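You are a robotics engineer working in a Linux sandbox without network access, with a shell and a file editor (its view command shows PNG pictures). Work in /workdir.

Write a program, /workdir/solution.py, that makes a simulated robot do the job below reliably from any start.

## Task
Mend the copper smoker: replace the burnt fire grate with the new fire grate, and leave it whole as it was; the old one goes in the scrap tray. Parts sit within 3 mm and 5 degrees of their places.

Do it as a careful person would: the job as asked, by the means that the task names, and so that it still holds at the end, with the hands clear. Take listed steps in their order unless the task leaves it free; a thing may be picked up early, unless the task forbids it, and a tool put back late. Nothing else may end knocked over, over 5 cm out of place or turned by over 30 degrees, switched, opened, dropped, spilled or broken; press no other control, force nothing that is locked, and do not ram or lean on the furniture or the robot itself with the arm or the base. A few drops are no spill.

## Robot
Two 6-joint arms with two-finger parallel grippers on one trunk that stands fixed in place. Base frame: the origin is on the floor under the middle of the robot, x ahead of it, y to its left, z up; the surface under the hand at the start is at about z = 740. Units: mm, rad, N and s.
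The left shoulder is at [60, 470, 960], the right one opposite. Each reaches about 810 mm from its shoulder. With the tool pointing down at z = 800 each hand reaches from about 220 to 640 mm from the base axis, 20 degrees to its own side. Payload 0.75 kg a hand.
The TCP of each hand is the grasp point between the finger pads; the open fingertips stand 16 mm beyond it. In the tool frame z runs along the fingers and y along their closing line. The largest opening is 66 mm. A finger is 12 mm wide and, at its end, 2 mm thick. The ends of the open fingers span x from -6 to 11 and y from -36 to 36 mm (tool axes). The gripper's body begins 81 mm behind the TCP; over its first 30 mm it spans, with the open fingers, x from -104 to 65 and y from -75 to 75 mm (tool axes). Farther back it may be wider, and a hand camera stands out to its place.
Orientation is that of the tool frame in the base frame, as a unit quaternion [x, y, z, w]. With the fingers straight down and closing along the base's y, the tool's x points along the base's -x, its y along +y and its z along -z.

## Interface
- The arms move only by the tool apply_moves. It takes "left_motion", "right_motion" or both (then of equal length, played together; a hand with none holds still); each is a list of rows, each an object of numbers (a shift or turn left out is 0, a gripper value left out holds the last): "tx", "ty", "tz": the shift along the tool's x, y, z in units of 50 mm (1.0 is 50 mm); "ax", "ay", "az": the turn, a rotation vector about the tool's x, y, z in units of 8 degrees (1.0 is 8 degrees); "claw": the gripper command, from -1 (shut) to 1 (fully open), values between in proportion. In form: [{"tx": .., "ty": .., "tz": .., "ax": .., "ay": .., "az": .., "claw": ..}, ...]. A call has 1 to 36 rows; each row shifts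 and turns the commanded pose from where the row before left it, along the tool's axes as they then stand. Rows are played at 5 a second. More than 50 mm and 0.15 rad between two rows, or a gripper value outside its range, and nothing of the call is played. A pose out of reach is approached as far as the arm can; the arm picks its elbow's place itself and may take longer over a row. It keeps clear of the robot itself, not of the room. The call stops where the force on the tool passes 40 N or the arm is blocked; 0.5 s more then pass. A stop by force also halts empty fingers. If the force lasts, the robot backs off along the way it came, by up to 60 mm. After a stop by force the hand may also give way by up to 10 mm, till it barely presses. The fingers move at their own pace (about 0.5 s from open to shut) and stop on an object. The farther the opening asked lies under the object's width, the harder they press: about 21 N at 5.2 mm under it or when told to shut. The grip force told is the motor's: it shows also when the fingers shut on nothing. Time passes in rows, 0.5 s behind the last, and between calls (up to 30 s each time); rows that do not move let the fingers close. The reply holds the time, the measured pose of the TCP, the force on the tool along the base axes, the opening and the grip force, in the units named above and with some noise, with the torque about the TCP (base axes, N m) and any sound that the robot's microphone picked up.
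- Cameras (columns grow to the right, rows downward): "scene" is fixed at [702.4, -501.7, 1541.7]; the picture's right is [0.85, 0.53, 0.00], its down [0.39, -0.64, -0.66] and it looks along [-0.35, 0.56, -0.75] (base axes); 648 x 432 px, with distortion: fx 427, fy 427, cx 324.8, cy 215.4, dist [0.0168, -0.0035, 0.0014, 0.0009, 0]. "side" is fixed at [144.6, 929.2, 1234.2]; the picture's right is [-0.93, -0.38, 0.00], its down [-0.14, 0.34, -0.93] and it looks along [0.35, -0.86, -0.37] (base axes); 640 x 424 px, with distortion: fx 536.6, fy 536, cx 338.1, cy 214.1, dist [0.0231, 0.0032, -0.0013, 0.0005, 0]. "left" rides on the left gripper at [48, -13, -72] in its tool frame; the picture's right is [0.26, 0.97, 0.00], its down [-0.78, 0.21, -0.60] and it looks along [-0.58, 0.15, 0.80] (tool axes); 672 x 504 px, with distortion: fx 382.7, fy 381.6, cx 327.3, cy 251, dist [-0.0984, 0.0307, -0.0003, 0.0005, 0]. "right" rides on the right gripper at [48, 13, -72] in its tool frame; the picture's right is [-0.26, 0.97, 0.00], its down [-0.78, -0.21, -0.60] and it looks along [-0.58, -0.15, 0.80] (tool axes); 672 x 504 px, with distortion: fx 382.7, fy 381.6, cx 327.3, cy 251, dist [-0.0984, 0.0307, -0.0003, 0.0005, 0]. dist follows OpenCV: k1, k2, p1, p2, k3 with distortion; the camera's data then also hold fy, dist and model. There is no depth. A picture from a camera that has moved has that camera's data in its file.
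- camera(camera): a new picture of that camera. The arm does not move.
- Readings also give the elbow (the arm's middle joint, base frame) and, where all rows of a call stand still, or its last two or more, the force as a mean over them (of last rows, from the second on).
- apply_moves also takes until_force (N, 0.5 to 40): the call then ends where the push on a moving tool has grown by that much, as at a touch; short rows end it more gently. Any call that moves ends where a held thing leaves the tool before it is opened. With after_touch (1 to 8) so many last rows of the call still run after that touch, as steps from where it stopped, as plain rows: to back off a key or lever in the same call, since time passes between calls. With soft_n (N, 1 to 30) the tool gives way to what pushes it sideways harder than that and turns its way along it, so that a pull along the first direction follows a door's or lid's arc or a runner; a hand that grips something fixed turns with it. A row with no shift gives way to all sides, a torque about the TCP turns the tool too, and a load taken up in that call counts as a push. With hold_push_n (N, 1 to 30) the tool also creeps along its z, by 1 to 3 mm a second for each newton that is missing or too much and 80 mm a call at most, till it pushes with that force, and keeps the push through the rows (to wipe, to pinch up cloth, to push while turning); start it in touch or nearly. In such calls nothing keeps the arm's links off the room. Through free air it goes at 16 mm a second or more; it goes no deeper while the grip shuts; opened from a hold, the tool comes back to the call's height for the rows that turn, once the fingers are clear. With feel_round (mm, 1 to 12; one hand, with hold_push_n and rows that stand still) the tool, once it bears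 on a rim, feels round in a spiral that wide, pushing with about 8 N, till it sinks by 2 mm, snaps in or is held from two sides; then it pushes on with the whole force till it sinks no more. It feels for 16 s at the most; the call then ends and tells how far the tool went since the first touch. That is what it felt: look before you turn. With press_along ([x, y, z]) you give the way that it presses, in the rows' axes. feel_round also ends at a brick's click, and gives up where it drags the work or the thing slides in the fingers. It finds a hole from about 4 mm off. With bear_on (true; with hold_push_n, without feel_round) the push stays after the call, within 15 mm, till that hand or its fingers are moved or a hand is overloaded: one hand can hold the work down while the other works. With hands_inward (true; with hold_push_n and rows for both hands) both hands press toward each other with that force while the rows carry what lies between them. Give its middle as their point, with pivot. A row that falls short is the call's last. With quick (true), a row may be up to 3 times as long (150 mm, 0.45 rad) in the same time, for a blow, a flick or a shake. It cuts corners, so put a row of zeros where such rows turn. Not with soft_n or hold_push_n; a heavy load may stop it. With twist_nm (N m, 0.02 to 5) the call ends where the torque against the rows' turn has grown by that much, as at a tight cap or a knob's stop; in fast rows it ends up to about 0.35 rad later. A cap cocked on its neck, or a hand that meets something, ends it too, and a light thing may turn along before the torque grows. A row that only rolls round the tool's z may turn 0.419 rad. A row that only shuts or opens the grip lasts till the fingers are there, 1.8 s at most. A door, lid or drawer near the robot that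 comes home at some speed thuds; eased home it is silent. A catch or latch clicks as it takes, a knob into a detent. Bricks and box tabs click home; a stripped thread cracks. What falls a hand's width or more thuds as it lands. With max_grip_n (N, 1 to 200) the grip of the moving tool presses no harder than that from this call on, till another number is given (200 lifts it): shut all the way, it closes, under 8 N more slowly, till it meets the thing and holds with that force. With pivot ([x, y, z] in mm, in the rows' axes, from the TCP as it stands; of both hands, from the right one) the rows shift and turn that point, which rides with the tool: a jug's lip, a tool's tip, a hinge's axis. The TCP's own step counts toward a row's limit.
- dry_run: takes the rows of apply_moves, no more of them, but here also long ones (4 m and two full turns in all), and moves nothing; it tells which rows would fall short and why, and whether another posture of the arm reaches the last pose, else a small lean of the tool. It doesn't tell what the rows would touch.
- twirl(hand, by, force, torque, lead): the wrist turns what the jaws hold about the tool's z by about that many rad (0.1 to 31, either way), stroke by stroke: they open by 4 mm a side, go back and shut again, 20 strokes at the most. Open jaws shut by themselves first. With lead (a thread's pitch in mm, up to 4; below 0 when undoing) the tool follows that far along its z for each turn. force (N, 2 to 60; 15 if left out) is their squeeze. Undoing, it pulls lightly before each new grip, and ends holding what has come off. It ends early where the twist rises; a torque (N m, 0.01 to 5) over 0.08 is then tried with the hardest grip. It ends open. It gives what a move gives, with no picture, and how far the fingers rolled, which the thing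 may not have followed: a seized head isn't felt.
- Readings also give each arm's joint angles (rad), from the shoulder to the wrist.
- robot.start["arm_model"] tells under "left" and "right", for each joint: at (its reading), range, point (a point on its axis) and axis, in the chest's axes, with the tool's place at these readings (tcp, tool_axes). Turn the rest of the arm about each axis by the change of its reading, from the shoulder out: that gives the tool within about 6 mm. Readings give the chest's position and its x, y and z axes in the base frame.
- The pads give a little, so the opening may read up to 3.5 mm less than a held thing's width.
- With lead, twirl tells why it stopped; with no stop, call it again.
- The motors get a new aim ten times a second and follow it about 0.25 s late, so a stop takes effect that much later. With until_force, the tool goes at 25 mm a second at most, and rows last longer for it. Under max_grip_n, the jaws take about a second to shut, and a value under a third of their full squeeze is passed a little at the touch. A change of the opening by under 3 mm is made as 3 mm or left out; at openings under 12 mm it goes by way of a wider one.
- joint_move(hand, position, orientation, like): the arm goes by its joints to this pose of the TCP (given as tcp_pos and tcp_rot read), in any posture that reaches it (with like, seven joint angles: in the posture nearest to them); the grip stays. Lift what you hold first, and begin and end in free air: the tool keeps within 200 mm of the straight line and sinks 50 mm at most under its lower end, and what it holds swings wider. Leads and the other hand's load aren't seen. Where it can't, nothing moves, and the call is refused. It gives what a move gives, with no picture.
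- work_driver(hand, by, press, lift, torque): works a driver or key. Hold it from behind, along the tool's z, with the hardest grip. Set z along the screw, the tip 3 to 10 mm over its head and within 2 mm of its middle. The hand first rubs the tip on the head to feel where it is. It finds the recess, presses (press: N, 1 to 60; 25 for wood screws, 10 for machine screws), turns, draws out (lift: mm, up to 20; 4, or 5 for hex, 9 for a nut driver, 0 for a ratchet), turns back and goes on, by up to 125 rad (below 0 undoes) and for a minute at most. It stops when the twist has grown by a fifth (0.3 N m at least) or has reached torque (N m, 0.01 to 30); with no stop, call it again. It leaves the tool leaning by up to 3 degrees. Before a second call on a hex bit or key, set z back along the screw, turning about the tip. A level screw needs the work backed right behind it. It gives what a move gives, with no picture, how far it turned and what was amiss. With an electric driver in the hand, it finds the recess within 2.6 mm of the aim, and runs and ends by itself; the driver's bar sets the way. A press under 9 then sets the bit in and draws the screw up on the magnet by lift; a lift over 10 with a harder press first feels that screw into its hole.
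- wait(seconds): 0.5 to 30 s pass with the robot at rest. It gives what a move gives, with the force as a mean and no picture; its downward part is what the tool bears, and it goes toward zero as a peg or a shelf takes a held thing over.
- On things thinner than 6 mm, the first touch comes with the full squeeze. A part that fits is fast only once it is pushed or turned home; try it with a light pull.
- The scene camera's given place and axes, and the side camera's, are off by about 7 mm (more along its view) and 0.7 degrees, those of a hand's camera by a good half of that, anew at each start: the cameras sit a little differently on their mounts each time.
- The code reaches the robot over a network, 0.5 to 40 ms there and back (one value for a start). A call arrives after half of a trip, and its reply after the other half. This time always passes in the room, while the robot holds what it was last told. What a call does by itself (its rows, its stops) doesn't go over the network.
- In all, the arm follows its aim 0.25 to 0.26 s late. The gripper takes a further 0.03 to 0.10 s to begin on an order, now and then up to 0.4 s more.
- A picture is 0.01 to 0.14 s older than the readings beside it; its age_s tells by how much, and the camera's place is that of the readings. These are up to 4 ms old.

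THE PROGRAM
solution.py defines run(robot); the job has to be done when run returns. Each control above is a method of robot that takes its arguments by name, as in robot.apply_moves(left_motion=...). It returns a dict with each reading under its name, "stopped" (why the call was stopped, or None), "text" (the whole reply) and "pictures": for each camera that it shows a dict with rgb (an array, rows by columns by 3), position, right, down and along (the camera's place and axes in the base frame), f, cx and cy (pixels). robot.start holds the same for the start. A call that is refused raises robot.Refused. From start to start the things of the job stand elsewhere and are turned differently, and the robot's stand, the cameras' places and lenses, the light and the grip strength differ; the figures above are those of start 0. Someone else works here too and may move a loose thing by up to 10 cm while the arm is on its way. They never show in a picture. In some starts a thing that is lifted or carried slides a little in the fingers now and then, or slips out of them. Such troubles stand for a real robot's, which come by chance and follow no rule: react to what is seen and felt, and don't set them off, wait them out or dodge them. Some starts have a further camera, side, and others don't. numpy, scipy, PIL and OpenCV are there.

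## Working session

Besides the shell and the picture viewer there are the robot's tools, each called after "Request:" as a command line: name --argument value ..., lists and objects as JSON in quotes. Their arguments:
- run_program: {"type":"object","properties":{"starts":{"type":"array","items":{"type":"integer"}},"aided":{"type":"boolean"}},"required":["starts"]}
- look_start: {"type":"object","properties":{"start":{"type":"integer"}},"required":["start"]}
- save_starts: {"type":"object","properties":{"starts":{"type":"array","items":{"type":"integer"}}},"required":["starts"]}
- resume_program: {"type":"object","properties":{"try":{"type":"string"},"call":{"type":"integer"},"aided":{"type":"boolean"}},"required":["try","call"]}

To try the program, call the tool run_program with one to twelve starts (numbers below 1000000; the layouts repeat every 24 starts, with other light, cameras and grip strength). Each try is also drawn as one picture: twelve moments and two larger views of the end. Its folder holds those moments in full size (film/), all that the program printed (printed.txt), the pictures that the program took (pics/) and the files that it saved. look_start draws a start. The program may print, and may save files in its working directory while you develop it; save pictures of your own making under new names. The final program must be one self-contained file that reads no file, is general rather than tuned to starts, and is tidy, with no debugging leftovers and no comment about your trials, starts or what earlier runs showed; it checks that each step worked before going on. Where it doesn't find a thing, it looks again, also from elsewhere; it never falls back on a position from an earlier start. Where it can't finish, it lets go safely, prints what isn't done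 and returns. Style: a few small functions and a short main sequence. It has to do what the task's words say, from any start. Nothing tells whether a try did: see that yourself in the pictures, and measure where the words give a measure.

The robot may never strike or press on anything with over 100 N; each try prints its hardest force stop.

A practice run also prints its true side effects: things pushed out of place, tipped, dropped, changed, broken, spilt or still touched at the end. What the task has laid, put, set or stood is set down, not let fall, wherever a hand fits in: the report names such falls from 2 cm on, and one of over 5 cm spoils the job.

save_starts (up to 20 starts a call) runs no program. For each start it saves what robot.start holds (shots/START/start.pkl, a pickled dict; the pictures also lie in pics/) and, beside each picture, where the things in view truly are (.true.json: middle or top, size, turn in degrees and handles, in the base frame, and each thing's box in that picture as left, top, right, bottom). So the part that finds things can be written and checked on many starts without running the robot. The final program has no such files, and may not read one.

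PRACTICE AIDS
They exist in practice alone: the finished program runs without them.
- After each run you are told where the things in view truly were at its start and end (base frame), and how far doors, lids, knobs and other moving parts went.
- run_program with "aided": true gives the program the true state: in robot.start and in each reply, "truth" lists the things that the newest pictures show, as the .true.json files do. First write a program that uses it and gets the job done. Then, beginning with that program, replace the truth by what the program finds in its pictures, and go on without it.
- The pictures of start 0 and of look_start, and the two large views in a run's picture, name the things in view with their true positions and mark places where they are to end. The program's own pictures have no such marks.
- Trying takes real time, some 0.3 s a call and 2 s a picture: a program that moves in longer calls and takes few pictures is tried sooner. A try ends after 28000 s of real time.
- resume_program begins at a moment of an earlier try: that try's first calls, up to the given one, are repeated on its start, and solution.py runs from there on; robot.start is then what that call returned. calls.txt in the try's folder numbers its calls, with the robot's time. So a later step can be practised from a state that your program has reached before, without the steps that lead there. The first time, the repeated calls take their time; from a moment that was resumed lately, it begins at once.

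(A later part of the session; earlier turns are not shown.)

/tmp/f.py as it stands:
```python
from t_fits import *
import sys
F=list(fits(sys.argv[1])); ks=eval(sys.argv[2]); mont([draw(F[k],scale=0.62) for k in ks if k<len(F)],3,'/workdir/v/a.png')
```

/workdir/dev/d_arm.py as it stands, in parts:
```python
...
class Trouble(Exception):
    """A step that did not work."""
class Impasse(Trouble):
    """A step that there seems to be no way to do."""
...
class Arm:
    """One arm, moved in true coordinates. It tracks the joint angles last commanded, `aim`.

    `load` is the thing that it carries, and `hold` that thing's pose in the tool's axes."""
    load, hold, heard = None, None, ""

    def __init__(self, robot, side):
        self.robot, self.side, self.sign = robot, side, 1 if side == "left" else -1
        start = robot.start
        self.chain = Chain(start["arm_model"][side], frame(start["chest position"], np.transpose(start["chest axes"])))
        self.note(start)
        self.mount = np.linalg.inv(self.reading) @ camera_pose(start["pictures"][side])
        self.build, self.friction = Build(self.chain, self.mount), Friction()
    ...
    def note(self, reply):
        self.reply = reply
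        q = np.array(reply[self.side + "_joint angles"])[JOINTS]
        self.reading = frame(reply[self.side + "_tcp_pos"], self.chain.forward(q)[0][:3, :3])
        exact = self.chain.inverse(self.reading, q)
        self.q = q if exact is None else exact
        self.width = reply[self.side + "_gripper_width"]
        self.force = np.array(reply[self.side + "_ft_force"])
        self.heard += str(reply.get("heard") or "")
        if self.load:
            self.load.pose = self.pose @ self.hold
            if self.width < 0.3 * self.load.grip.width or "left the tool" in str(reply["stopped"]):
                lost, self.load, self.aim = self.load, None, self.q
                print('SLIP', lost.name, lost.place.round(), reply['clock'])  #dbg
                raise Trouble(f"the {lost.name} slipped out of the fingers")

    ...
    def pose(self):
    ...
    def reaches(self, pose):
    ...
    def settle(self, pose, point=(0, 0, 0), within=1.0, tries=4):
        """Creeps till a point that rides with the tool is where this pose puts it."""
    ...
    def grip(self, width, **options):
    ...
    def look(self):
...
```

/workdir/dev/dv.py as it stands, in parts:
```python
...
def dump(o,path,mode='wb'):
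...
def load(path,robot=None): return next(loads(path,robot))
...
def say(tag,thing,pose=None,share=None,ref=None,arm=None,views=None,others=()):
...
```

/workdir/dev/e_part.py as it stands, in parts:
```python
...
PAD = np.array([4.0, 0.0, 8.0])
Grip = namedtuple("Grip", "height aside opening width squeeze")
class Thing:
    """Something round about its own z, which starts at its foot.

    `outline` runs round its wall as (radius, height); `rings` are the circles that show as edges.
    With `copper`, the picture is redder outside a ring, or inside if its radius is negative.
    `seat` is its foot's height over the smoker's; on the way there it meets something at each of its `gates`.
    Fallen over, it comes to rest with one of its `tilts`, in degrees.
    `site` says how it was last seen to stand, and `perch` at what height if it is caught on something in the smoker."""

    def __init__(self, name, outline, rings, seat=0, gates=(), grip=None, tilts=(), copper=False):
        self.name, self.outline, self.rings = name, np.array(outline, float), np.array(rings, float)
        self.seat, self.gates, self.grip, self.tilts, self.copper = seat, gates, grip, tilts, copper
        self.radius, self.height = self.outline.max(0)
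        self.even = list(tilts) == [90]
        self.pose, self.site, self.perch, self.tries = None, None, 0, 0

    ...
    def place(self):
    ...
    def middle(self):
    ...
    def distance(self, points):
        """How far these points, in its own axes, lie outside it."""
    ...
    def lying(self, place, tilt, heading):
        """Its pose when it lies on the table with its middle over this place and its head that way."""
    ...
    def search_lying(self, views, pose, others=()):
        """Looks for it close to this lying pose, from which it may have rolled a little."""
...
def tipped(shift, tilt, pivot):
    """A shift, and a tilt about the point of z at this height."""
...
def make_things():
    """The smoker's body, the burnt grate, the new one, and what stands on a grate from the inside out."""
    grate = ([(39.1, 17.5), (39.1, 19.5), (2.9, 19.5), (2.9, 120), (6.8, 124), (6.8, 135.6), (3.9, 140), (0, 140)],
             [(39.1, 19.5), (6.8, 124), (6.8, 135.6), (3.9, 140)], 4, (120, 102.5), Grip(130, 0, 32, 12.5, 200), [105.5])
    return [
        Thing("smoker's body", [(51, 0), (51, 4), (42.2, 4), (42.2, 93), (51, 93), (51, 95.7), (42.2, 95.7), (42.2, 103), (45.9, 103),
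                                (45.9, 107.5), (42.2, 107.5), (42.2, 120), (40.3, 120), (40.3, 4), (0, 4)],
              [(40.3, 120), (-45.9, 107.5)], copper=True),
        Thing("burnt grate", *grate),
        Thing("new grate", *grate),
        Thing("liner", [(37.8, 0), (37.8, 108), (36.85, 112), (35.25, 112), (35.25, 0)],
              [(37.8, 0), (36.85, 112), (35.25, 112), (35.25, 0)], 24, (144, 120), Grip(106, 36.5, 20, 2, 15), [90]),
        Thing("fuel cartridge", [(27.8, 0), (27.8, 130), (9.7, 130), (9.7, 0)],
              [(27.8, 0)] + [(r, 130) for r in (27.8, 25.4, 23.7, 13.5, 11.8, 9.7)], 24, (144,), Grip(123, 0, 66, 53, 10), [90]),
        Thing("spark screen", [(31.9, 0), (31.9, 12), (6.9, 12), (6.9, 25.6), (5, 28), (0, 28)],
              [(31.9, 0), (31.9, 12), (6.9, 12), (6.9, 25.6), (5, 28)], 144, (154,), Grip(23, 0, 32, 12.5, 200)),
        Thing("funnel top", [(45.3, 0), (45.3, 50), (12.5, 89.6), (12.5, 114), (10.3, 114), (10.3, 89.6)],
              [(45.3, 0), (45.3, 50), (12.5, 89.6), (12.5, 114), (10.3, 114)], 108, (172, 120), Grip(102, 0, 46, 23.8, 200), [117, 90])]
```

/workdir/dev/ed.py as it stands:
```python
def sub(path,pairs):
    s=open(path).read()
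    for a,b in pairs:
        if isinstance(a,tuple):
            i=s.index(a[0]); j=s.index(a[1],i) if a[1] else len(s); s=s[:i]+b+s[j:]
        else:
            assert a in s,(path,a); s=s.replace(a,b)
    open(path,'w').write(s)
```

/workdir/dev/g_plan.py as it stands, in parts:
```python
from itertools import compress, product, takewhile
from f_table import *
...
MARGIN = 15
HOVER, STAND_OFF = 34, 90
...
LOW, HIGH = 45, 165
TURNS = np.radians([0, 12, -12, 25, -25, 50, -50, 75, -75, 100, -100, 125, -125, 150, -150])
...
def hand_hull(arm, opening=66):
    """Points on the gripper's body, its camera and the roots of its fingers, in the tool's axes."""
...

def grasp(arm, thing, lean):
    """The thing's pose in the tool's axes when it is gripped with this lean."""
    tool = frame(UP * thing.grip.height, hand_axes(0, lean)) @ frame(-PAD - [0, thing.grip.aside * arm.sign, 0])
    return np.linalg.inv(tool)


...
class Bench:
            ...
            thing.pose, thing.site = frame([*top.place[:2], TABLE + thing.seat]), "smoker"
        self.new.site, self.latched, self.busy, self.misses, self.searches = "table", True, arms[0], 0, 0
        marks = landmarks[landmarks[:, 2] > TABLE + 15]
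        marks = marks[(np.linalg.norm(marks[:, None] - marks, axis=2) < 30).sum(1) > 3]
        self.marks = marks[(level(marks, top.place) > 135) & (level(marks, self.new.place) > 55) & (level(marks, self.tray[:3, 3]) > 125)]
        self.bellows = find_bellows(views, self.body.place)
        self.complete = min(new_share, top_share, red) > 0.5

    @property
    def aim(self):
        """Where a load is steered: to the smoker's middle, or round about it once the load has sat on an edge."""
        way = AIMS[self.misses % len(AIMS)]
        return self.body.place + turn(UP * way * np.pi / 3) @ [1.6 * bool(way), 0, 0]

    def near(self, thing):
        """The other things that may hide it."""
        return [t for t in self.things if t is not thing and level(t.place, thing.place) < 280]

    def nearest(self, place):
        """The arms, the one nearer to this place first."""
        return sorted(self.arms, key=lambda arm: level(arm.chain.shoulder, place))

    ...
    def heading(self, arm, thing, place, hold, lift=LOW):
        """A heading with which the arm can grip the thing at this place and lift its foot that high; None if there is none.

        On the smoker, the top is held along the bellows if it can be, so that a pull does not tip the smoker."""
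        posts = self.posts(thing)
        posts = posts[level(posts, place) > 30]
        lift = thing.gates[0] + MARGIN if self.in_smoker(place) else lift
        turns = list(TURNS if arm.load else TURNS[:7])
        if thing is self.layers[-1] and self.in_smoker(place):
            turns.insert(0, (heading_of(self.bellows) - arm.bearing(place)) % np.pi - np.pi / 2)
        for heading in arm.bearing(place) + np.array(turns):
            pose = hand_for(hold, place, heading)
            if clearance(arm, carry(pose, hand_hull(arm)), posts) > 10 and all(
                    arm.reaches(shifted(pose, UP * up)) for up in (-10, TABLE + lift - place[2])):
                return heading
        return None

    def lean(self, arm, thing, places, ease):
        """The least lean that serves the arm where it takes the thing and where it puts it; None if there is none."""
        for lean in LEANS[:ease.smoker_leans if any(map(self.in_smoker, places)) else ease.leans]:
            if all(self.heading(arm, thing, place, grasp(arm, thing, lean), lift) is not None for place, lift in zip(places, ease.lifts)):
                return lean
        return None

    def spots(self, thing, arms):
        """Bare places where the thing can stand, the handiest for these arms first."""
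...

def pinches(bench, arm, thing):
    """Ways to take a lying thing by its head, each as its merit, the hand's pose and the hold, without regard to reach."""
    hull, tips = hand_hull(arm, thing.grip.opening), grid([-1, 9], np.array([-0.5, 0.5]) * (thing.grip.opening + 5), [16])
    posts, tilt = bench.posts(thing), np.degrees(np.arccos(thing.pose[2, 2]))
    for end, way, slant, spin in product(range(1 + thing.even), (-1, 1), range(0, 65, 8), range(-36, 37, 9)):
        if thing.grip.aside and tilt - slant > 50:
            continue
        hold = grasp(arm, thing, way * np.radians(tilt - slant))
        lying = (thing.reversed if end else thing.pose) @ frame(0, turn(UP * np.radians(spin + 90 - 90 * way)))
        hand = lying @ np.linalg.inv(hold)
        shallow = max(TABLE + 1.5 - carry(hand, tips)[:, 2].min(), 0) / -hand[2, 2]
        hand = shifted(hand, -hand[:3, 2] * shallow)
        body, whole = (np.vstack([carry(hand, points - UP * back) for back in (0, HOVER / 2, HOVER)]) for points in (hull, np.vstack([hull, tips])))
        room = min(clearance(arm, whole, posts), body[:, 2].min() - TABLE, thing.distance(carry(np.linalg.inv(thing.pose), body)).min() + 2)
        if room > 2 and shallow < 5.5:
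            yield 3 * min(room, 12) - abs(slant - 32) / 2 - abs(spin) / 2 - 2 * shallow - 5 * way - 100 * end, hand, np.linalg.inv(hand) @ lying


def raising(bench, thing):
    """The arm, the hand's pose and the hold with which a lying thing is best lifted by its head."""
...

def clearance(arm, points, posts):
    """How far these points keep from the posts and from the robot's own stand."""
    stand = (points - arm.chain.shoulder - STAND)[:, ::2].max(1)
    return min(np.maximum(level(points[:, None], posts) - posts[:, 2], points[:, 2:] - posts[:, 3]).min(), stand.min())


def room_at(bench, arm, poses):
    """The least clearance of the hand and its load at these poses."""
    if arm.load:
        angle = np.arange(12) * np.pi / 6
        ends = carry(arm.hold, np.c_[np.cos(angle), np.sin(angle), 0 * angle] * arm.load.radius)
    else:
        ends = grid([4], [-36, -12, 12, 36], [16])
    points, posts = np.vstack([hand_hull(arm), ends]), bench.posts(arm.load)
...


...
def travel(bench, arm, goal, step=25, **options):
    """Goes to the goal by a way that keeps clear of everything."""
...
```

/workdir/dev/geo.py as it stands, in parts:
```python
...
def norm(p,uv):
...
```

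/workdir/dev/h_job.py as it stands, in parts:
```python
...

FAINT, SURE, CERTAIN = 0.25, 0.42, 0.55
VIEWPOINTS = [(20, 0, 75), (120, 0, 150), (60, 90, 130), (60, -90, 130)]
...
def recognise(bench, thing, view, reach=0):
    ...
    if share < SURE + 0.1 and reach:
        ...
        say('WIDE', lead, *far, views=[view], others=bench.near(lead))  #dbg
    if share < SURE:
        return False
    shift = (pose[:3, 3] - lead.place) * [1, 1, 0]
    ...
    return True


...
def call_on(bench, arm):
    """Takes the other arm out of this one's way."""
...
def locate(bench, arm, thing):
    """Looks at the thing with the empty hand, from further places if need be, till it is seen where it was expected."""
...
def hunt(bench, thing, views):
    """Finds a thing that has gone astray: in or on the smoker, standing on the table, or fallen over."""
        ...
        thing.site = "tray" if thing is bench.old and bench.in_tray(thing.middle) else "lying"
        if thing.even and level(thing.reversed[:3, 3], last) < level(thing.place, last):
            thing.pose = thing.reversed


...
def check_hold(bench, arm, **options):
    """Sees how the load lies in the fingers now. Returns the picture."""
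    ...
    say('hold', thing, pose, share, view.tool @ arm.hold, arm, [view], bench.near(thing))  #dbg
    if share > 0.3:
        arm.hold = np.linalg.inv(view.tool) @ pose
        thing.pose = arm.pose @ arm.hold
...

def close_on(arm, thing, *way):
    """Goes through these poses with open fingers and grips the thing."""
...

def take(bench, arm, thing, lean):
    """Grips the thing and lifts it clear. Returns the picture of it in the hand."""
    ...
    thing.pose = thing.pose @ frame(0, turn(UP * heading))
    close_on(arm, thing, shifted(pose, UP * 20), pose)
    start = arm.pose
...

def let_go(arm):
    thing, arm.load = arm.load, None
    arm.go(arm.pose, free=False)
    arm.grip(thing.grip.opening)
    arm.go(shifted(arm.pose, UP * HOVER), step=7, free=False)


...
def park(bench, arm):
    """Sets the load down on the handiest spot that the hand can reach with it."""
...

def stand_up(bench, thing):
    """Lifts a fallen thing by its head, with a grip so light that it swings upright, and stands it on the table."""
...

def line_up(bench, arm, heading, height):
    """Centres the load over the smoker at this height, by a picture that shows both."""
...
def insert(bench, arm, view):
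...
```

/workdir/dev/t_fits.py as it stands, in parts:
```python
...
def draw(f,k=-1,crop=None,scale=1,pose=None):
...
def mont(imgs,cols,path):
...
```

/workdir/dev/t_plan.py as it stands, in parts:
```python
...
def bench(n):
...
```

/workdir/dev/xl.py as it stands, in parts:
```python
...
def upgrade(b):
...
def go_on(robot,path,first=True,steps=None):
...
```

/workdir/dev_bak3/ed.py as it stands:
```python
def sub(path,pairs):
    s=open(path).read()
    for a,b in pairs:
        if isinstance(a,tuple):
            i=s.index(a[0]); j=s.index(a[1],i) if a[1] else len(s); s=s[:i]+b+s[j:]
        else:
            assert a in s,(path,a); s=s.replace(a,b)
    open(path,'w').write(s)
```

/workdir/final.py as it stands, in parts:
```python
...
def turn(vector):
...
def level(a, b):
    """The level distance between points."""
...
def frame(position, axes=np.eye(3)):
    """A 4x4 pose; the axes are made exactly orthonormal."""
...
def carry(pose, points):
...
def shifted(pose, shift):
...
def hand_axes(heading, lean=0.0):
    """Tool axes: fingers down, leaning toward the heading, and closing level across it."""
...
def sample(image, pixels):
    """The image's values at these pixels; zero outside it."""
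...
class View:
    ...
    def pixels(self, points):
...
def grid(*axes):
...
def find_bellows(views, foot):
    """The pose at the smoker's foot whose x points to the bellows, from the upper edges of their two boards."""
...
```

View /workdir/v/a.png

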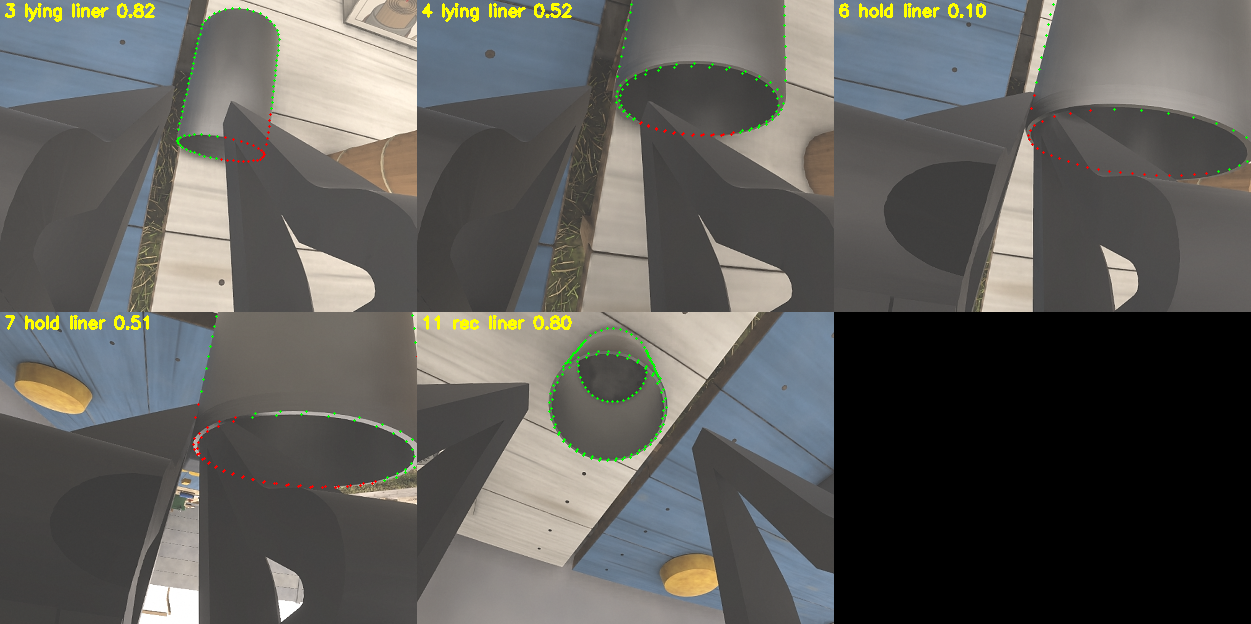

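```bash
cd /workdir && cat > solution.py <<'E'
import sys; sys.path.insert(0,'/workdir/dev')
from xl import *
def run(robot): go_on(robot,'/workdir/runs/042_start61/ck210.pkl',first=True,steps=1)
E
cat runs/039_start62/solution.py; tail -3 runs/039_start62/calls.txt
```

```text
import sys; sys.path.insert(0,'/workdir/dev')
from i_main import *
from dv import *
def scan(b):
    V=[]
    for arm,other in (b.arms,b.arms[::-1]):
        rest(b,other); rest(b,arm)
        for place in SURVEY:
            arm.go(arm.around(*place),step=30,rest=2); V.append(arm.look())
    return V
def run(robot):
    robot,(b,_)=resume(robot,'/workdir/runs/038_start62/ck449.pkl')
    b.bellows=frame(b.body.place,turn(UP*b.bellows))
    for a in b.arms: a.note(robot.start); a.anchor()
    V=scan(b); dump((V,b,robot.truth),'lying.pkl')
528 960.9 s camera
529 965.4 s apply_moves
530 965.4 s camera
```

Request:
resume_program --try "042_start61" --call 210 --aided true

```text
start 61: the program ran to its end; ended at 614 s after 56 calls; force stops 0; side effects: none; picture: runs/047_start61/film.png
truly, at the start (base frame, mm): copper smoker middle [369.0, 215.0, 807.0], turned -23.0 degrees; new fire grate middle [359.0, -7.0, 810.0], turned 26.0 degrees; fuel cartridge middle [338.0, 228.0, 829.0], turned -23.0 degrees; spark screen middle [338.0, 228.0, 898.0], turned -23.0 degrees; smoker funnel top middle [338.0, 228.0, 905.0], turned -23.0 degrees; scrap tray top [477.0, -265.0, 744.0], turned -106.0 degrees; scrap tray middle [477.0, -265.0, 757.0], turned -106.0 degrees
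truly, at the end (base frame, mm): copper smoker middle [368.0, 216.0, 808.0], turned -23.0 degrees; new fire grate middle [359.0, -7.0, 810.0], turned 26.0 degrees; steel fire liner middle [459.0, 378.0, 796.0], turned 26.0 degrees; fuel cartridge middle [326.0, 695.0, 767.0], turned -77.0 degrees; spark screen middle [340.0, 581.0, 754.0], turned 39.0 degrees; smoker funnel top middle [340.0, 440.0, 797.0], turned 80.0 degrees; burnt fire grate middle [338.0, 229.0, 814.0], turned -23.0 degrees; scrap tray top [477.0, -265.0, 744.0], turned -106.0 degrees; label feeder middle [431.0, 1030.0, 777.0], turned -90.0 degrees; scrap tray middle [477.0, -265.0, 757.0], turned -106.0 degrees; beeswax cake middle [740.0, 950.0, 756.0], turned -90.0 degrees
Traceback (most recent call last):
  File "/workdir/dev/xl.py", line 22, in go_on
    step=b.next_step(); dv.step(b); stand_up(b,step[0]) if step[1]=='upright' else carry_on(b,*step)
                                    ~~~~~~~~^^^^^^^^^^^
  File "/workdir/dev/h_job.py", line 308, in stand_up
    raise Trouble(f"the {thing.name} no longer lies under the hand")
d_arm.Trouble: the fuel cartridge no longer lies under the hand
```

```bash
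cd /workdir && cat runs/047_start61/log.txt | cut -c1-150;  ./py /tmp/f.py 047_start61 "range(6)"
```

```text
hunt fue @358.7 244.0 765.2 d(358.7 244.0 765.2) t(-0.0 -0.1) 0.11
hunt fue @315.3 234.8 884.4 d(315.3 234.8 884.4) t(0.0 -0.0) 0.10
hunt fue @325.8 508.7 735.1 d(325.8 508.7 735.1) t(-0.0 -0.0) 0.16
hunt fue @264.1 681.4 767.6 d(264.1 681.4 767.6) t(55.9 12.4) 0.62
FOUND lying fue F(-5.8 -6.5 -7.2) n261  true 326.0 695.0 727.0 t90 body 337.2 229.1 740.0 t0 me 264.1 681.4 767.6
CK 261 smo
RAISE left [385. 708. 777.] [-0.52 -0.11 -0.85] fue
lying fue @264.4 680.8 768.5 d(0.3 -0.6 0.9) t(55.9 12.7) 0.39
```

View /workdir/v/a.png

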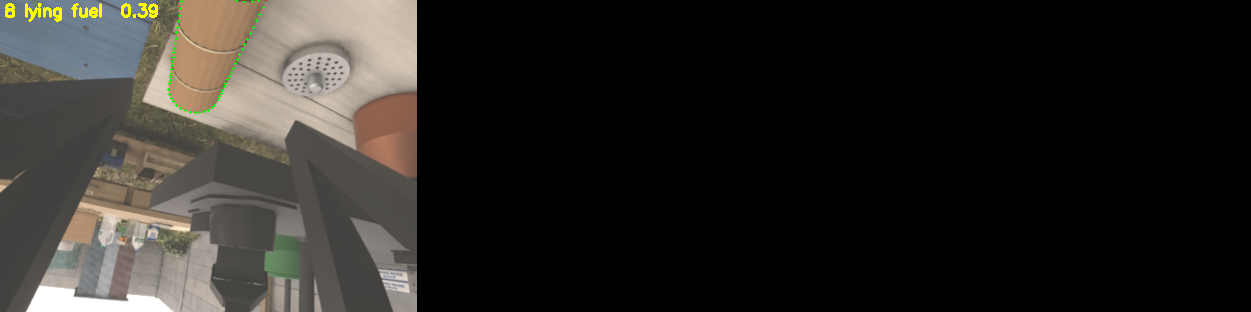

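```bash
cd /workdir && ./py - <<'E'
from ed import sub
sub('/workdir/dev/h_job.py',[('''        if share < SURE:
            thing.site = "lost"''','''        if share < LIKELY:
            thing.site = "lost"'''),
('FAINT, SURE, CERTAIN = 0.25, 0.42, 0.55','FAINT, LIKELY, SURE, CERTAIN = 0.25, 0.3, 0.42, 0.55'),
('    if share > 0.3:\n        arm.hold','    if share > LIKELY:\n        arm.hold')])
E
cat > solution.py <<'E'
import sys; sys.path.insert(0,'/workdir/dev')
from xl import *
def run(robot): go_on(robot,'/workdir/runs/047_start61/ck261.pkl',first=False,steps=1)
E
```

```text
(no output)
```

Request:
resume_program --try "047_start61" --call 261 --aided true

```text
start 61: the program ran to its end; ended at 635 s after 27 calls; force stops 0; side effects: none; picture: runs/048_start61/film.png
truly, at the start (base frame, mm): copper smoker middle [369.0, 215.0, 807.0], turned -23.0 degrees; new fire grate middle [359.0, -7.0, 810.0], turned 26.0 degrees; fuel cartridge middle [338.0, 228.0, 829.0], turned -23.0 degrees; spark screen middle [338.0, 228.0, 898.0], turned -23.0 degrees; smoker funnel top middle [338.0, 228.0, 905.0], turned -23.0 degrees; scrap tray top [477.0, -265.0, 744.0], turned -106.0 degrees; scrap tray middle [477.0, -265.0, 757.0], turned -106.0 degrees
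truly, at the end (base frame, mm): copper smoker middle [368.0, 216.0, 808.0], turned -23.0 degrees; new fire grate middle [359.0, -7.0, 810.0], turned 26.0 degrees; steel fire liner middle [459.0, 378.0, 796.0], turned 26.0 degrees; fuel cartridge middle [243.0, 644.0, 805.0], turned 178.0 degrees; spark screen middle [340.0, 581.0, 754.0], turned 39.0 degrees; smoker funnel top middle [340.0, 440.0, 797.0], turned 80.0 degrees; burnt fire grate middle [338.0, 229.0, 814.0], turned -23.0 degrees; scrap tray top [477.0, -265.0, 744.0], turned -106.0 degrees; scrap tray middle [477.0, -265.0, 757.0], turned -106.0 degrees
```

```bash
cd /workdir && cat runs/048_start61/log.txt | cut -c1-150;  ./py /tmp/f.py 048_start61 "range(6)"
```

```text
CK 261 smo
RAISE left [385. 708. 777.] [-0.52 -0.11 -0.85] fue
lying fue @264.3 680.7 768.5 d(0.2 -0.7 0.9) t(55.9 12.6) 0.37
lying fue @264.7 680.3 768.8 d(0.4 -0.3 0.3) t(55.8 13.1) 0.74
grip fue @264.5 680.6 768.3 d(-0.2 0.3 -0.5) t(55.7 13.3) 53.10 F(-7.2 -4.8 3.8) n272 
hold fue @265.1 680.3 914.4 d(-0.9 -0.6 -0.1) t(55.7 13.6) 0.77 F(1.4 1.1 -5.2) n277 
hold fue @247.0 646.6 785.8 d(0.3 0.3 0.1) t(-0.6 -0.6) 0.79 F(1.5 0.9 2.5) n280 
low fue @243.9 643.2 775.6 d(-0.1 -0.8 0.2) t(-0.0 0.1) 52.80 F(1.8 1.8 3.3) n281 
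low fue @243.8 643.4 748.3 d(-0.2 -0.6 0.3) t(0.1 0.1) 52.80 F(0.5 1.9 3.5) n282 
low fue @243.7 643.5 741.7 d(-0.3 -0.5 1.7) t(0.0 0.0) 52.80 F(3.2 0.2 7.2) n283 
rec fue @243.9 641.7 742.9 d(0.2 -1.8 1.2) t(0.1 0.1) 0.89
TRUTH table fue F(7.1 4.6 1.9) n288  true 243.0 644.0 740.0 t0 body 337.2 229.1 740.0 t0 me 243.9 641.7 742.9
```

View /workdir/v/a.png

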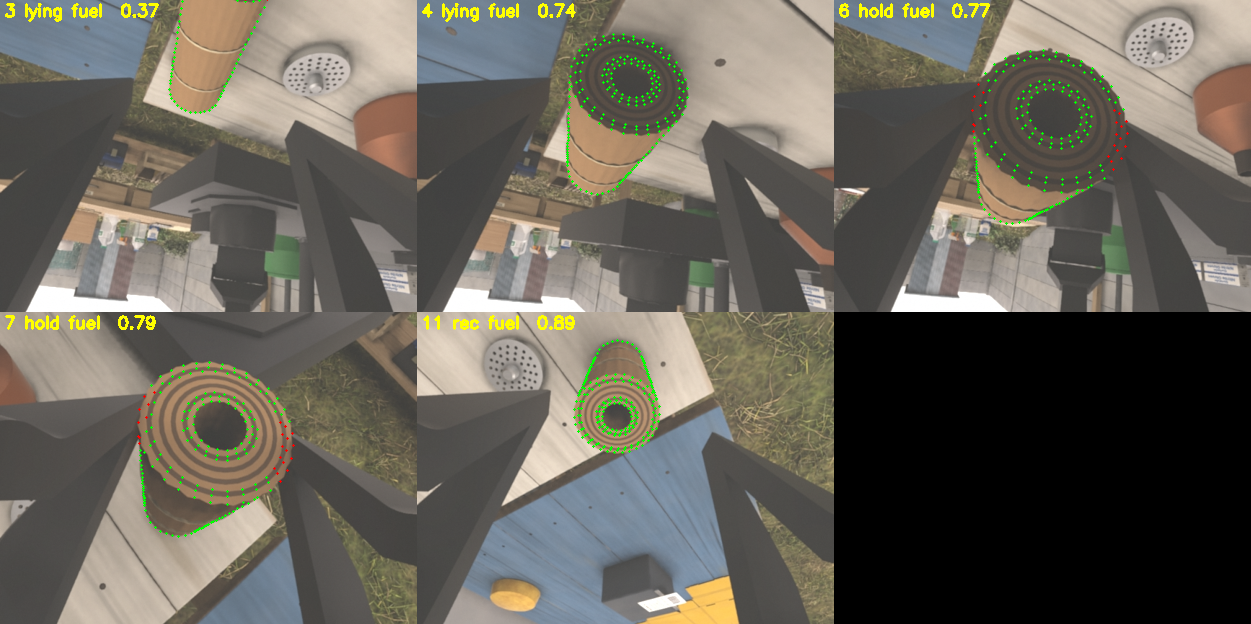

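```bash
cd /workdir && ./py - <<'E'
from xl import *
V,b,tr=load('/workdir/runs/039_start62/lying.pkl')
upgrade(b)
for t in b.things: print(t.name,t.site,t.place.round())
print([ (a.side,a.load,a.pose[:3,3].round()) for a in b.arms], b.busy.side, b.latched)
E
tail -12 runs/038_start62/log.txt | cut -c1-100
```

```text
smoker's body smoker [399. 108. 740.]
burnt grate tray [ 500. -256.  744.]
new grate smoker [397. 111. 743.]
liner smoker [397. 111. 764.]
fuel cartridge smoker [399. 110. 765.]
spark screen smoker [399. 108. 884.]
funnel top table [307. 311. 739.]
[('left', None, array([ 351.,  408., 1091.])), ('right', None, array([ 280., -251., 1130.]))] left False
WIDE fun @398.6 257.1 739.0 d(89.5 -53.2 -1.0) t(0.0 0.0) 0.27
rec fun @309.7 306.0 740.0 d(0.6 -4.3 -0.0) t(-0.0 0.0) 0.07
WIDE fun @410.5 270.6 743.5 d(101.4 -39.8 3.5) t(0.0 0.0) 0.28
rec fun @310.7 305.4 735.7 d(1.7 -4.9 -4.3) t(0.0 0.0) 0.04
WIDE fun @392.6 268.7 741.7 d(83.6 -41.6 1.7) t(0.0 -0.0) 0.25
rec fun @313.6 311.9 744.0 d(4.5 1.6 4.0) t(-0.0 0.0) 0.07
WIDE fun @421.4 259.9 743.8 d(112.4 -50.4 3.8) t(0.0 -0.0) 0.27
rec fun @312.6 314.3 737.6 d(3.5 4.0 -2.4) t(0.0 0.0) 0.08
WIDE fun @398.8 256.8 737.6 d(89.8 -53.5 -2.4) t(0.0 0.0) 0.31
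rec fun @313.7 307.4 735.8 d(4.7 -2.9 -4.2) t(-0.0 0.0) 0.06
WIDE fun @409.7 270.7 743.9 d(100.7 -39.7 3.9) t(0.0 -0.0) 0.28
MISHAP the funnel top is not to be seen smo
```

```bash
cd /workdir && ./py - <<'E'
from xl import *
V,b,tr=load('/workdir/runs/039_start62/lying.pkl')
upgrade(b); b.bellows=find_bellows(V,b.body.place)
th=b.layers[-1]; th.site='lost'
import os; os.chdir('/tmp')
hunt(b,th,V); print(th.site,th.pose.round(2))
try:
    arm,hand,hold=raising(b,th); print(arm.side,hand.round(2))
except Exception as e: print(e)
dump((530,tr,(b,0)),'/workdir/runs/039_start62/ck530.pkl')
E
cat > solution.py <<'E'
import sys; sys.path.insert(0,'/workdir/dev')
from xl import *
import h_job
ch=h_job.check_hold
def check(b,arm,**k):
    print('grasp force',arm.reply[arm.side+'_grasp_force'],arm.width); return ch(b,arm,**k)
h_job.check_hold=check
go=Arm.go
def go2(a,*p,**k):
    go(a,*p,**k)
    if k.get('rest')==5: print('light',a.reply[a.side+'_grasp_force'],a.width)
Arm.go=go2
def run(robot): go_on(robot,'/workdir/runs/039_start62/ck530.pkl',first=False)
E
```

```text
lying [[ -0.4    0.43   0.81 383.54]
 [  0.2    0.9   -0.38 273.16]
 [ -0.89   0.01  -0.45 802.07]
 [  0.     0.     0.     1.  ]]
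no hand can get at the fallen funnel top
```

```bash
cd /workdir && cat > /tmp/a.py <<'E'
from xl import *
from t_fits import draw,mont
n,tr,(b,_)=load('/workdir/runs/039_start62/ck530.pkl'); V=load('/workdir/runs/039_start62/lying.pkl')[0]
th=b.layers[-1]
sc=[sample(v.free,v.pixels(th.middle[None]))[0]*1/np.linalg.norm(v.eye-th.middle) for v in V]
ks=np.argsort(sc)[::-1][:2]
mont([draw(('',th,th.pose,0,V,[],0),k) for k in ks],2,'/workdir/v/a.png')
arm=b.arms[0]; thing=th
hull, tips = hand_hull(arm, thing.grip.opening), grid([-1, 9], np.array([-0.5, 0.5]) * (thing.grip.opening + 5), [16])
posts, tilt = b.posts(thing), np.degrees(np.arccos(thing.pose[2, 2]))
for way in (-1,1):
  for slant in range(0,65,12):
    row=[]
    for spin in range(-36,37,18):
        hold = grasp(arm, thing, way * np.radians(tilt - slant))
        lying = thing.pose @ frame(0, turn(UP * np.radians(spin + 90 - 90 * way)))
        hand = lying @ np.linalg.inv(hold)
        shallow = max(TABLE + 1.5 - carry(hand, tips)[:, 2].min(), 0) / -hand[2, 2]
        hand = shifted(hand, -hand[:3, 2] * shallow)
        body, whole = (np.vstack([carry(hand, points - UP * back) for back in (0, HOVER / 2, HOVER)]) for points in (hull, np.vstack([hull, tips])))
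        row.append('%4.0f %3.0f %3.0f %2.0f %s|'%(clearance(arm, whole, posts), body[:, 2].min() - TABLE, thing.distance(carry(np.linalg.inv(thing.pose), body)).min() + 2,shallow,''.join('Y' if a.reaches(hand) else '-' for a in b.arms)))
    print(way,'%2d'%slant,*row)
E
./py /tmp/a.py
```

```text
-1  0    7  20   8  6 --|  -16  27   6  0 --|  -19  34   6  0 --|  -19  27   6  0 --|  -35  20   8  7 --|
-1 12    9  18  13  7 --|  -18  25  12  1 --|  -19  36  11  0 --|  -18  25  12  1 --|  -34  18  13  8 --|
-1 24    9  15  19  9 --|  -16  22  15  1 --|  -18  32  15  0 --|  -20  22  15  1 --|  -32  15  19  9 --|
-1 36    0   7  25 10 --|  -15  18  19  1 --|  -19  28  19  0 --|  -18  17  20  2 --|  -31   6  25 10 --|
-1 48   -5 -13  31 11 --|  -20   8  23  1 --|  -20  14  22  0 --|  -22   8  23  1 --|  -32 -14  31 12 --|
-1 60   -7 -33  33 14 --|  -14 -14  24  0 --|  -16  -6  24  0 --|  -21 -15  24  0 --|  -23 -33  33 15 --|
1  0    9  22  -2  6 Y-|  -21  26  -7  0 Y-|  -18  34  -7  0 Y-|  -23  26  -7  0 Y-|  -27  21  -2  7 Y-|
1 12   -6  20  15  7 Y-|  -15  24   8  1 Y-|  -15  31   8  0 Y-|  -21  24   9  1 Y-|  -31  20  15  8 Y-|
1 24   -9   5  27  9 Y-|  -10  20  21  1 Y-|  -21  27  20  0 Y-|  -20  20  21  1 Y-|  -34   4  27  9 Y-|
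1 36   -8 -20  26 10 --|  -19   3  21  1 --|  -21  23  20  0 --|  -18   2  21  2 --|  -33 -20  27 10 --|
1 48   -9 -45  27 11 --|  -20 -26  20  1 --|  -18  -5  20  0 --|  -20 -26  20  1 --|  -29 -46  27 12 --|
1 60  -10 -69  28 14 --|   -9 -54  19  0 --|  -19 -33  19  0 --|  -20 -54  20  0 --|  -22 -70  29 15 --|
```

View /workdir/v/a.png

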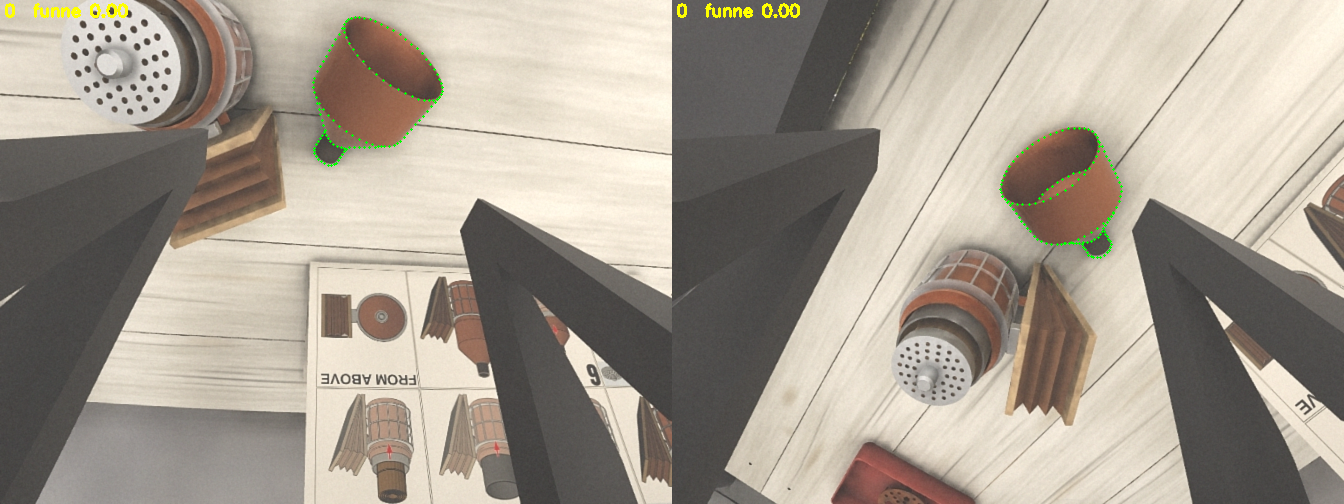

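```bash
cd /workdir && ./py - <<'E'
from ed import sub
sub('/workdir/dev/d_arm.py',[
('''    `load` is the thing that it carries, and `hold` that thing's pose in the tool's axes."""
    load, hold, heard = None, None, ""''','''    `load` is the thing that it carries with the grip `pinch`, and `hold` that thing's pose in the tool's axes."""
    load, pinch, hold, heard = None, None, None, ""'''),
('self.width < 0.3 * self.load.grip.width','self.width < 0.3 * self.pinch.width'),
])
sub('/workdir/dev/e_part.py',[
('''    Fallen over, it comes to rest with one of its `tilts`, in degrees.
''','''    Fallen over, it comes to rest with one of its `tilts`, in degrees. `grip` takes it by its head, `tail` by its other end.
'''),
('grip=None, tilts=(), copper=False):','grip=None, tail=None, tilts=(), copper=False):'),
('''        self.seat, self.gates, self.grip, self.tilts, self.copper = seat, gates, grip, tilts, copper
''','''        self.seat, self.gates, self.grip, self.tail, self.tilts, self.copper = seat, gates, grip, tail, tilts, copper
'''),
('''        self.even = list(tilts) == [90]
''','''        self.flip = tipped(0, [np.pi, 0, 0], self.height / 2)
'''),
('''    @property
    def reversed(self):
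        """Its pose if head and foot change places."""
        return self.pose @ tipped(0, [np.pi, 0, 0], self.height / 2)

''',''),
('''    grate = ([''','''    rim, roll = Grip(106, 36.5, 20, 2, 15), Grip(123, 0, 66, 53, 10)
    grate = (['''),
('''(3.9, 140)], 4, (120, 102.5), Grip(130, 0, 32, 12.5, 200), [105.5])''','''(3.9, 140)],
             4, (120, 102.5), Grip(130, 0, 32, 12.5, 200), Grip(80, 0, 32, 5, 200), [105.5])'''),
('(144, 120), Grip(106, 36.5, 20, 2, 15), [90])','(144, 120), rim, rim, [90])'),
('(144,), Grip(123, 0, 66, 53, 10), [90])','(144,), roll, roll, [90])'),
('''(10.3, 114)], 108, (172, 120), Grip(102, 0, 46, 23.8, 200), [117, 90])]''','''(10.3, 114)],
              108, (172, 120), Grip(102, 0, 46, 23.8, 200), Grip(107, 44.5, 20, 1.5, 15), [117, 90])]'''),
])
sub('/workdir/dev/g_plan.py',[
('''def grasp(arm, thing, lean):
    """The thing's pose in the tool's axes when it is gripped with this lean."""
    tool = frame(UP * thing.grip.height, hand_axes(0, lean)) @ frame(-PAD - [0, thing.grip.aside * arm.sign, 0])''',
'''def grasp(arm, grip, lean):
    """A thing's pose in the tool's axes when it is taken with this grip and lean."""
    tool = frame(UP * grip.height, hand_axes(0, lean)) @ frame(-PAD - [0, grip.aside * arm.sign, 0])'''),
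('grasp(arm, thing, lean), lift)','grasp(arm, thing.grip, lean), lift)'),
('''            if clearance(arm, carry(pose, hand_hull(arm)), posts) > 10 and all(
                    arm.reaches(shifted(pose, UP * up)) for up in (-10, TABLE + lift - place[2])):''',
'''            hull = carry(pose, hand_hull(arm))
            if min(clearance(arm, hull, posts), hull[:, 2].min() - TABLE) > 10 and all(
                    arm.reaches(shifted(pose, UP * up)) for up in (-10, TABLE + lift - place[2])):'''),
(('def pinches(','def clearance('),'''def pinches(bench, arm, thing, pose, by_tail):
    """Ways to take a thing that lies so, each as its merit, the hand's pose and the hold, without regard to reach."""
    grip, end = (thing.tail, thing.flip) if by_tail else (thing.grip, frame(0))
    hull, tips = hand_hull(arm, grip.opening), grid([-1, 9], np.array([-0.5, 0.5]) * (grip.opening + 5), [16])
    posts, tilt = bench.posts(thing), np.degrees(np.arccos((pose @ end)[2, 2]))
    for way, slant, spin in product((-1, 1), range(0, 65, 8), range(-36, 37, 9)):
        if grip.aside and tilt - slant > 50:
            continue
        hand = pose @ end @ frame(0, turn(UP * np.radians(spin + 90 - 90 * way))) @ np.linalg.inv(grasp(arm, grip, way * np.radians(tilt - slant)))
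        shallow = max(TABLE + 1.5 - carry(hand, tips)[:, 2].min(), 0) / -hand[2, 2]
        hand = shifted(hand, -hand[:3, 2] * shallow)
        body, whole = (np.vstack([carry(hand, points - UP * back) for back in (0, HOVER / 2, HOVER)]) for points in (hull, np.vstack([hull, tips])))
        room = min(clearance(arm, whole, posts), body[:, 2].min() - TABLE, thing.distance(carry(np.linalg.inv(pose), body)).min() + 2)
        if room > 2 and shallow < 5.5:
            lying = pose @ frame(0, turn(UP * np.radians((spin + 90 - 90 * way) * (1 - 2 * by_tail))))
            yield 3 * min(room, 12) - abs(slant - 32) / 2 - abs(spin) / 2 - 2 * shallow - 5 * way, hand, np.linalg.inv(hand) @ lying


def can_lift(arm, hand, height):
    """Whether the arm can come down to this pose along the fingers, and go up by that height from it."""
    back = -HOVER * hand[:3, 2]
    return all(arm.reaches(shifted(hand, shift)) for shift in (0, back, back + UP * STAND_OFF, UP * height))


def raisings(bench, thing, pose, by_tail=False):
    """Each arm, hand's pose and hold with which a thing that lies so can be lifted, the best first."""
    ways = [(merit, arm, hand, hold) for arm in bench.arms if level(arm.chain.shoulder, pose[:3, 3]) < 850
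            for merit, hand, hold in pinches(bench, arm, thing, pose, by_tail)]
    return (way[1:] for way in sorted(ways, key=lambda way: -way[0]) if can_lift(*way[1:3], thing.height + 20))


def turning(bench, thing):
    """How to lift a lying thing by its tail, and the hand's pose that then lays it down with its head easy to get at."""
    for arm, hand, hold in islice(raisings(bench, thing, thing.pose, True), 0, 30, 10):
        for place, angle in product(bench.spots(thing, [arm])[:5], TURNS):
            laid = frame(place * [1, 1, 0], turn(UP * angle)) @ shifted(hand, -thing.middle * [1, 1, 0])
            if can_lift(arm, laid, LOW) and clearance(arm, carry(laid, hand_hull(arm)), bench.posts(thing)) > MARGIN and any(
                    raisings(bench, thing, laid @ hold)):
                return (arm, hand, hold), laid
    raise Impasse(f"no hand can get at the fallen {thing.name}")


'''),
('from itertools import compress, product, takewhile','from itertools import compress, islice, product, takewhile'),
('''        ends = carry(arm.hold, np.c_[np.cos(angle), np.sin(angle), 0 * angle] * arm.load.radius)
''','''        ring = np.c_[np.cos(angle), np.sin(angle), 0 * angle] * arm.load.radius
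        ends = carry(arm.hold, np.vstack([ring, ring + UP * arm.load.height]))
'''),
])
sub('/workdir/dev/h_job.py',[
('''        if thing.even and level(thing.reversed[:3, 3], last) < level(thing.place, last):
            thing.pose = thing.reversed
''','''        if thing.tail is thing.grip:
            thing.pose = min(pose, pose @ thing.flip, key=lambda either: level(either[:3, 3], last))
'''),
(('def close_on(','def take('),'''def close_on(arm, thing, grip, *way):
    """Goes through these poses with open fingers and grips the thing."""
    arm.grip(grip.opening)
    arm.go(*way, step=6)
    arm.settle(way[-1], PAD)
    arm.hold, arm.heard, thing.site = np.linalg.inv(arm.pose) @ thing.pose, "", None
    arm.grip(0, max_grip_n=grip.squeeze)
    say('grip', thing, arm.pose @ arm.hold, arm.width, thing.pose, arm)  #dbg
    if abs(arm.width - grip.width) > 3 or arm.width < 0.3 * grip.width:
        raise Trouble(f"the fingers missed the {thing.name}")
    arm.load, arm.pinch, thing.perch = thing, grip, 0


'''),
('grasp(arm, thing, lean)','grasp(arm, thing.grip, lean)'),
('close_on(arm, thing, shifted(pose, UP * 20), pose)','close_on(arm, thing, thing.grip, shifted(pose, UP * 20), pose)'),
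('''def let_go(arm):
    thing, arm.load = arm.load, None
    arm.go(arm.pose, free=False)
    arm.grip(thing.grip.opening)
    arm.go(shifted(arm.pose, UP * HOVER), step=7, free=False)
''','''def let_go(arm, away=UP):
    arm.load = None
    arm.go(arm.pose, free=False)
    arm.grip(arm.pinch.opening)
    arm.go(shifted(arm.pose, away * HOVER), step=7, free=False)
'''),
(('def stand_up(','def line_up('),'''def lift_fallen(bench, thing, grip, arm, hand, hold):
    """Comes down to a lying thing, looking at it on the way, grips it and lifts it."""
    say(f'RAISE {arm.side} {hand[:3, 3].round()} {hand[:3, 2].round(2)} {grip is thing.grip}', thing)  #dbg
    call_on(bench, arm)
    arm.grip(grip.opening)
    thing.pose = hand @ hold
    for move, up in ((partial(travel, bench, arm), STAND_OFF), (arm.go, 0)):
        move(shifted(thing.pose @ np.linalg.inv(hold) @ frame(-UP * HOVER), UP * up), step=12, rest=2)
        view = arm.look()
        pose, share = thing.search_lying([view], thing.pose, bench.near(thing))
        say('lying', thing, pose, share, views=[view], others=bench.near(thing))  #dbg
        if share < LIKELY:
            thing.site = "lost"
            raise Trouble(f"the {thing.name} no longer lies under the hand")
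        thing.pose = pose
    close_on(arm, thing, grip, thing.pose @ np.linalg.inv(hold))
    if grip is thing.grip: arm.grip(0, max_grip_n=2)  #dbg
    arm.go(shifted(arm.pose, UP * (thing.height + 20)), step=6, free=False, rest=5)
    arm.grip(0, max_grip_n=grip.squeeze)  #dbg


def stand_up(bench, thing):
    """Stands a fallen thing on the table again. If its head is out of reach, it is only laid another way round."""
    way = next(raisings(bench, thing, thing.pose), None)
    if way:
        lift_fallen(bench, thing, thing.grip, *way)
        check_hold(bench, bench.busy, swings=np.arctan2(thing.pose[2, 0], thing.pose[2, 2]) * np.linspace(0, 1.15, 50))
        park(bench, bench.busy)
        locate(bench, bench.busy, thing)
        say(f'TRUTH {thing.site}', thing, arm=bench.busy)  #dbg
    else:
        (arm, *way), laid = turning(bench, thing)
        lift_fallen(bench, thing, thing.tail, arm, *way)
        travel(bench, arm, shifted(laid, UP * LOW), step=15)
        check_hold(bench, arm)  #dbg
        arm.go(shifted(laid, UP * 10), shifted(laid, UP * 2), step=4, free=False)
        thing.site = "lying"
        let_go(arm, -laid[:3, 2])
        arm.go(shifted(arm.pose, UP * STAND_OFF))
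        say(f'TRUTH {thing.site}', thing, arm=bench.busy)  #dbg


'''),
])
E
grep -n "grasp(\|\.even\|reversed" dev/[d-i]_*.py dev/xl.py dev/t_mc*.py dev/t_plan.py | cut -c1-140; cat dev/t_mc3.py
```

```text
dev/g_plan.py:30:def grasp(arm, grip, lean):
dev/g_plan.py:145:            if all(self.heading(arm, thing, place, grasp(arm, thing.grip, lean), lift) is not None for place, lift in zip(
dev/g_plan.py:200:        hand = pose @ end @ frame(0, turn(UP * np.radians(spin + 90 - 90 * way))) @ np.linalg.inv(grasp(arm, grip, way * n
dev/h_job.py:218:    planned, hold = thing.place, grasp(arm, thing.grip, lean)
dev/t_plan.py:21:        hold=grasp(arm,th,lean)
from t_plan import *
from collections import Counter
C=Counter(); rows=[]
for seed in range(int(sys.argv[1]),int(sys.argv[2])):
    r=np.random.default_rng(seed); b,_=bench(seed%24)
    for t in b.layers[::-1]:
        arm,lean,goal=b.plan(t,'table'); t.pose=frame(goal); t.site='table'
    for th in (b.new,b.layers[0],b.layers[1],b.layers[3]):
      keep=th.pose
      for rep in range(4):
        for _ in range(200):
            src=keep[:3,3] if th is not b.new else b.spots(th,b.arms)[0]
            p=src+(b.body.place-src)*max(0,r.uniform(-1,1)); h=r.uniform(0,2*np.pi); p=p+turn(UP*h)@[r.uniform(50,130),r.normal(0,30),0]
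            th.pose=th.lying(p,np.radians(th.tilts[0]),h); P=b.posts(th); mine=np.array([(*q[:2],rr) for rr,q in zip(th.outline[:,0],carry(th.pose,th.outline[:,1:]*UP))]+[(*th.middle[:2],th.radius*(th is not b.new))])
            c=((th.middle[:2]-CELLS[0,0])//4).astype(int)
            if (level(mine[:,None],P)-P[:,2]-mine[:,2:]*.7).min()>0 and min(c)>0 and c[1]<375 and (b.bare[c[0],c[1]]>0) and (mine[:,0]-mine[:,2]).min()>175: break
        n=sum(1 for a in b.arms for _ in pinches(b,a,th))
        try: arm,hand,hold=raising(b,th); res='ok'; info=f'{arm.side[0]} slant{np.degrees(np.arccos(min(1,-hand[2,2]))):.0f} lam{np.degrees(np.arctan2(-hold[0,2],-hold[2,2])):.0f}'
        except Trouble:
            res='reach' if n else 'room'; info=''
            for o in b.layers:
                if o is not th:
                    k=o.pose; o.pose=frame([0,0,0])
                    try: raising(b,th); res='ok2'
                    except Trouble: pass
                    o.pose=k
        C[th.name[:3],res]+=1; rows.append((th.name[:3],res,th.middle[:2].round(),round(np.degrees((h-b.arms[0].bearing(th.middle)+np.pi)%(2*np.pi)-np.pi)),round(level(th.middle,b.arms[0].chain.shoulder)),n,info))
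      th.pose=keep
for x in rows: print(*x)
print(sorted(C.items()))
```

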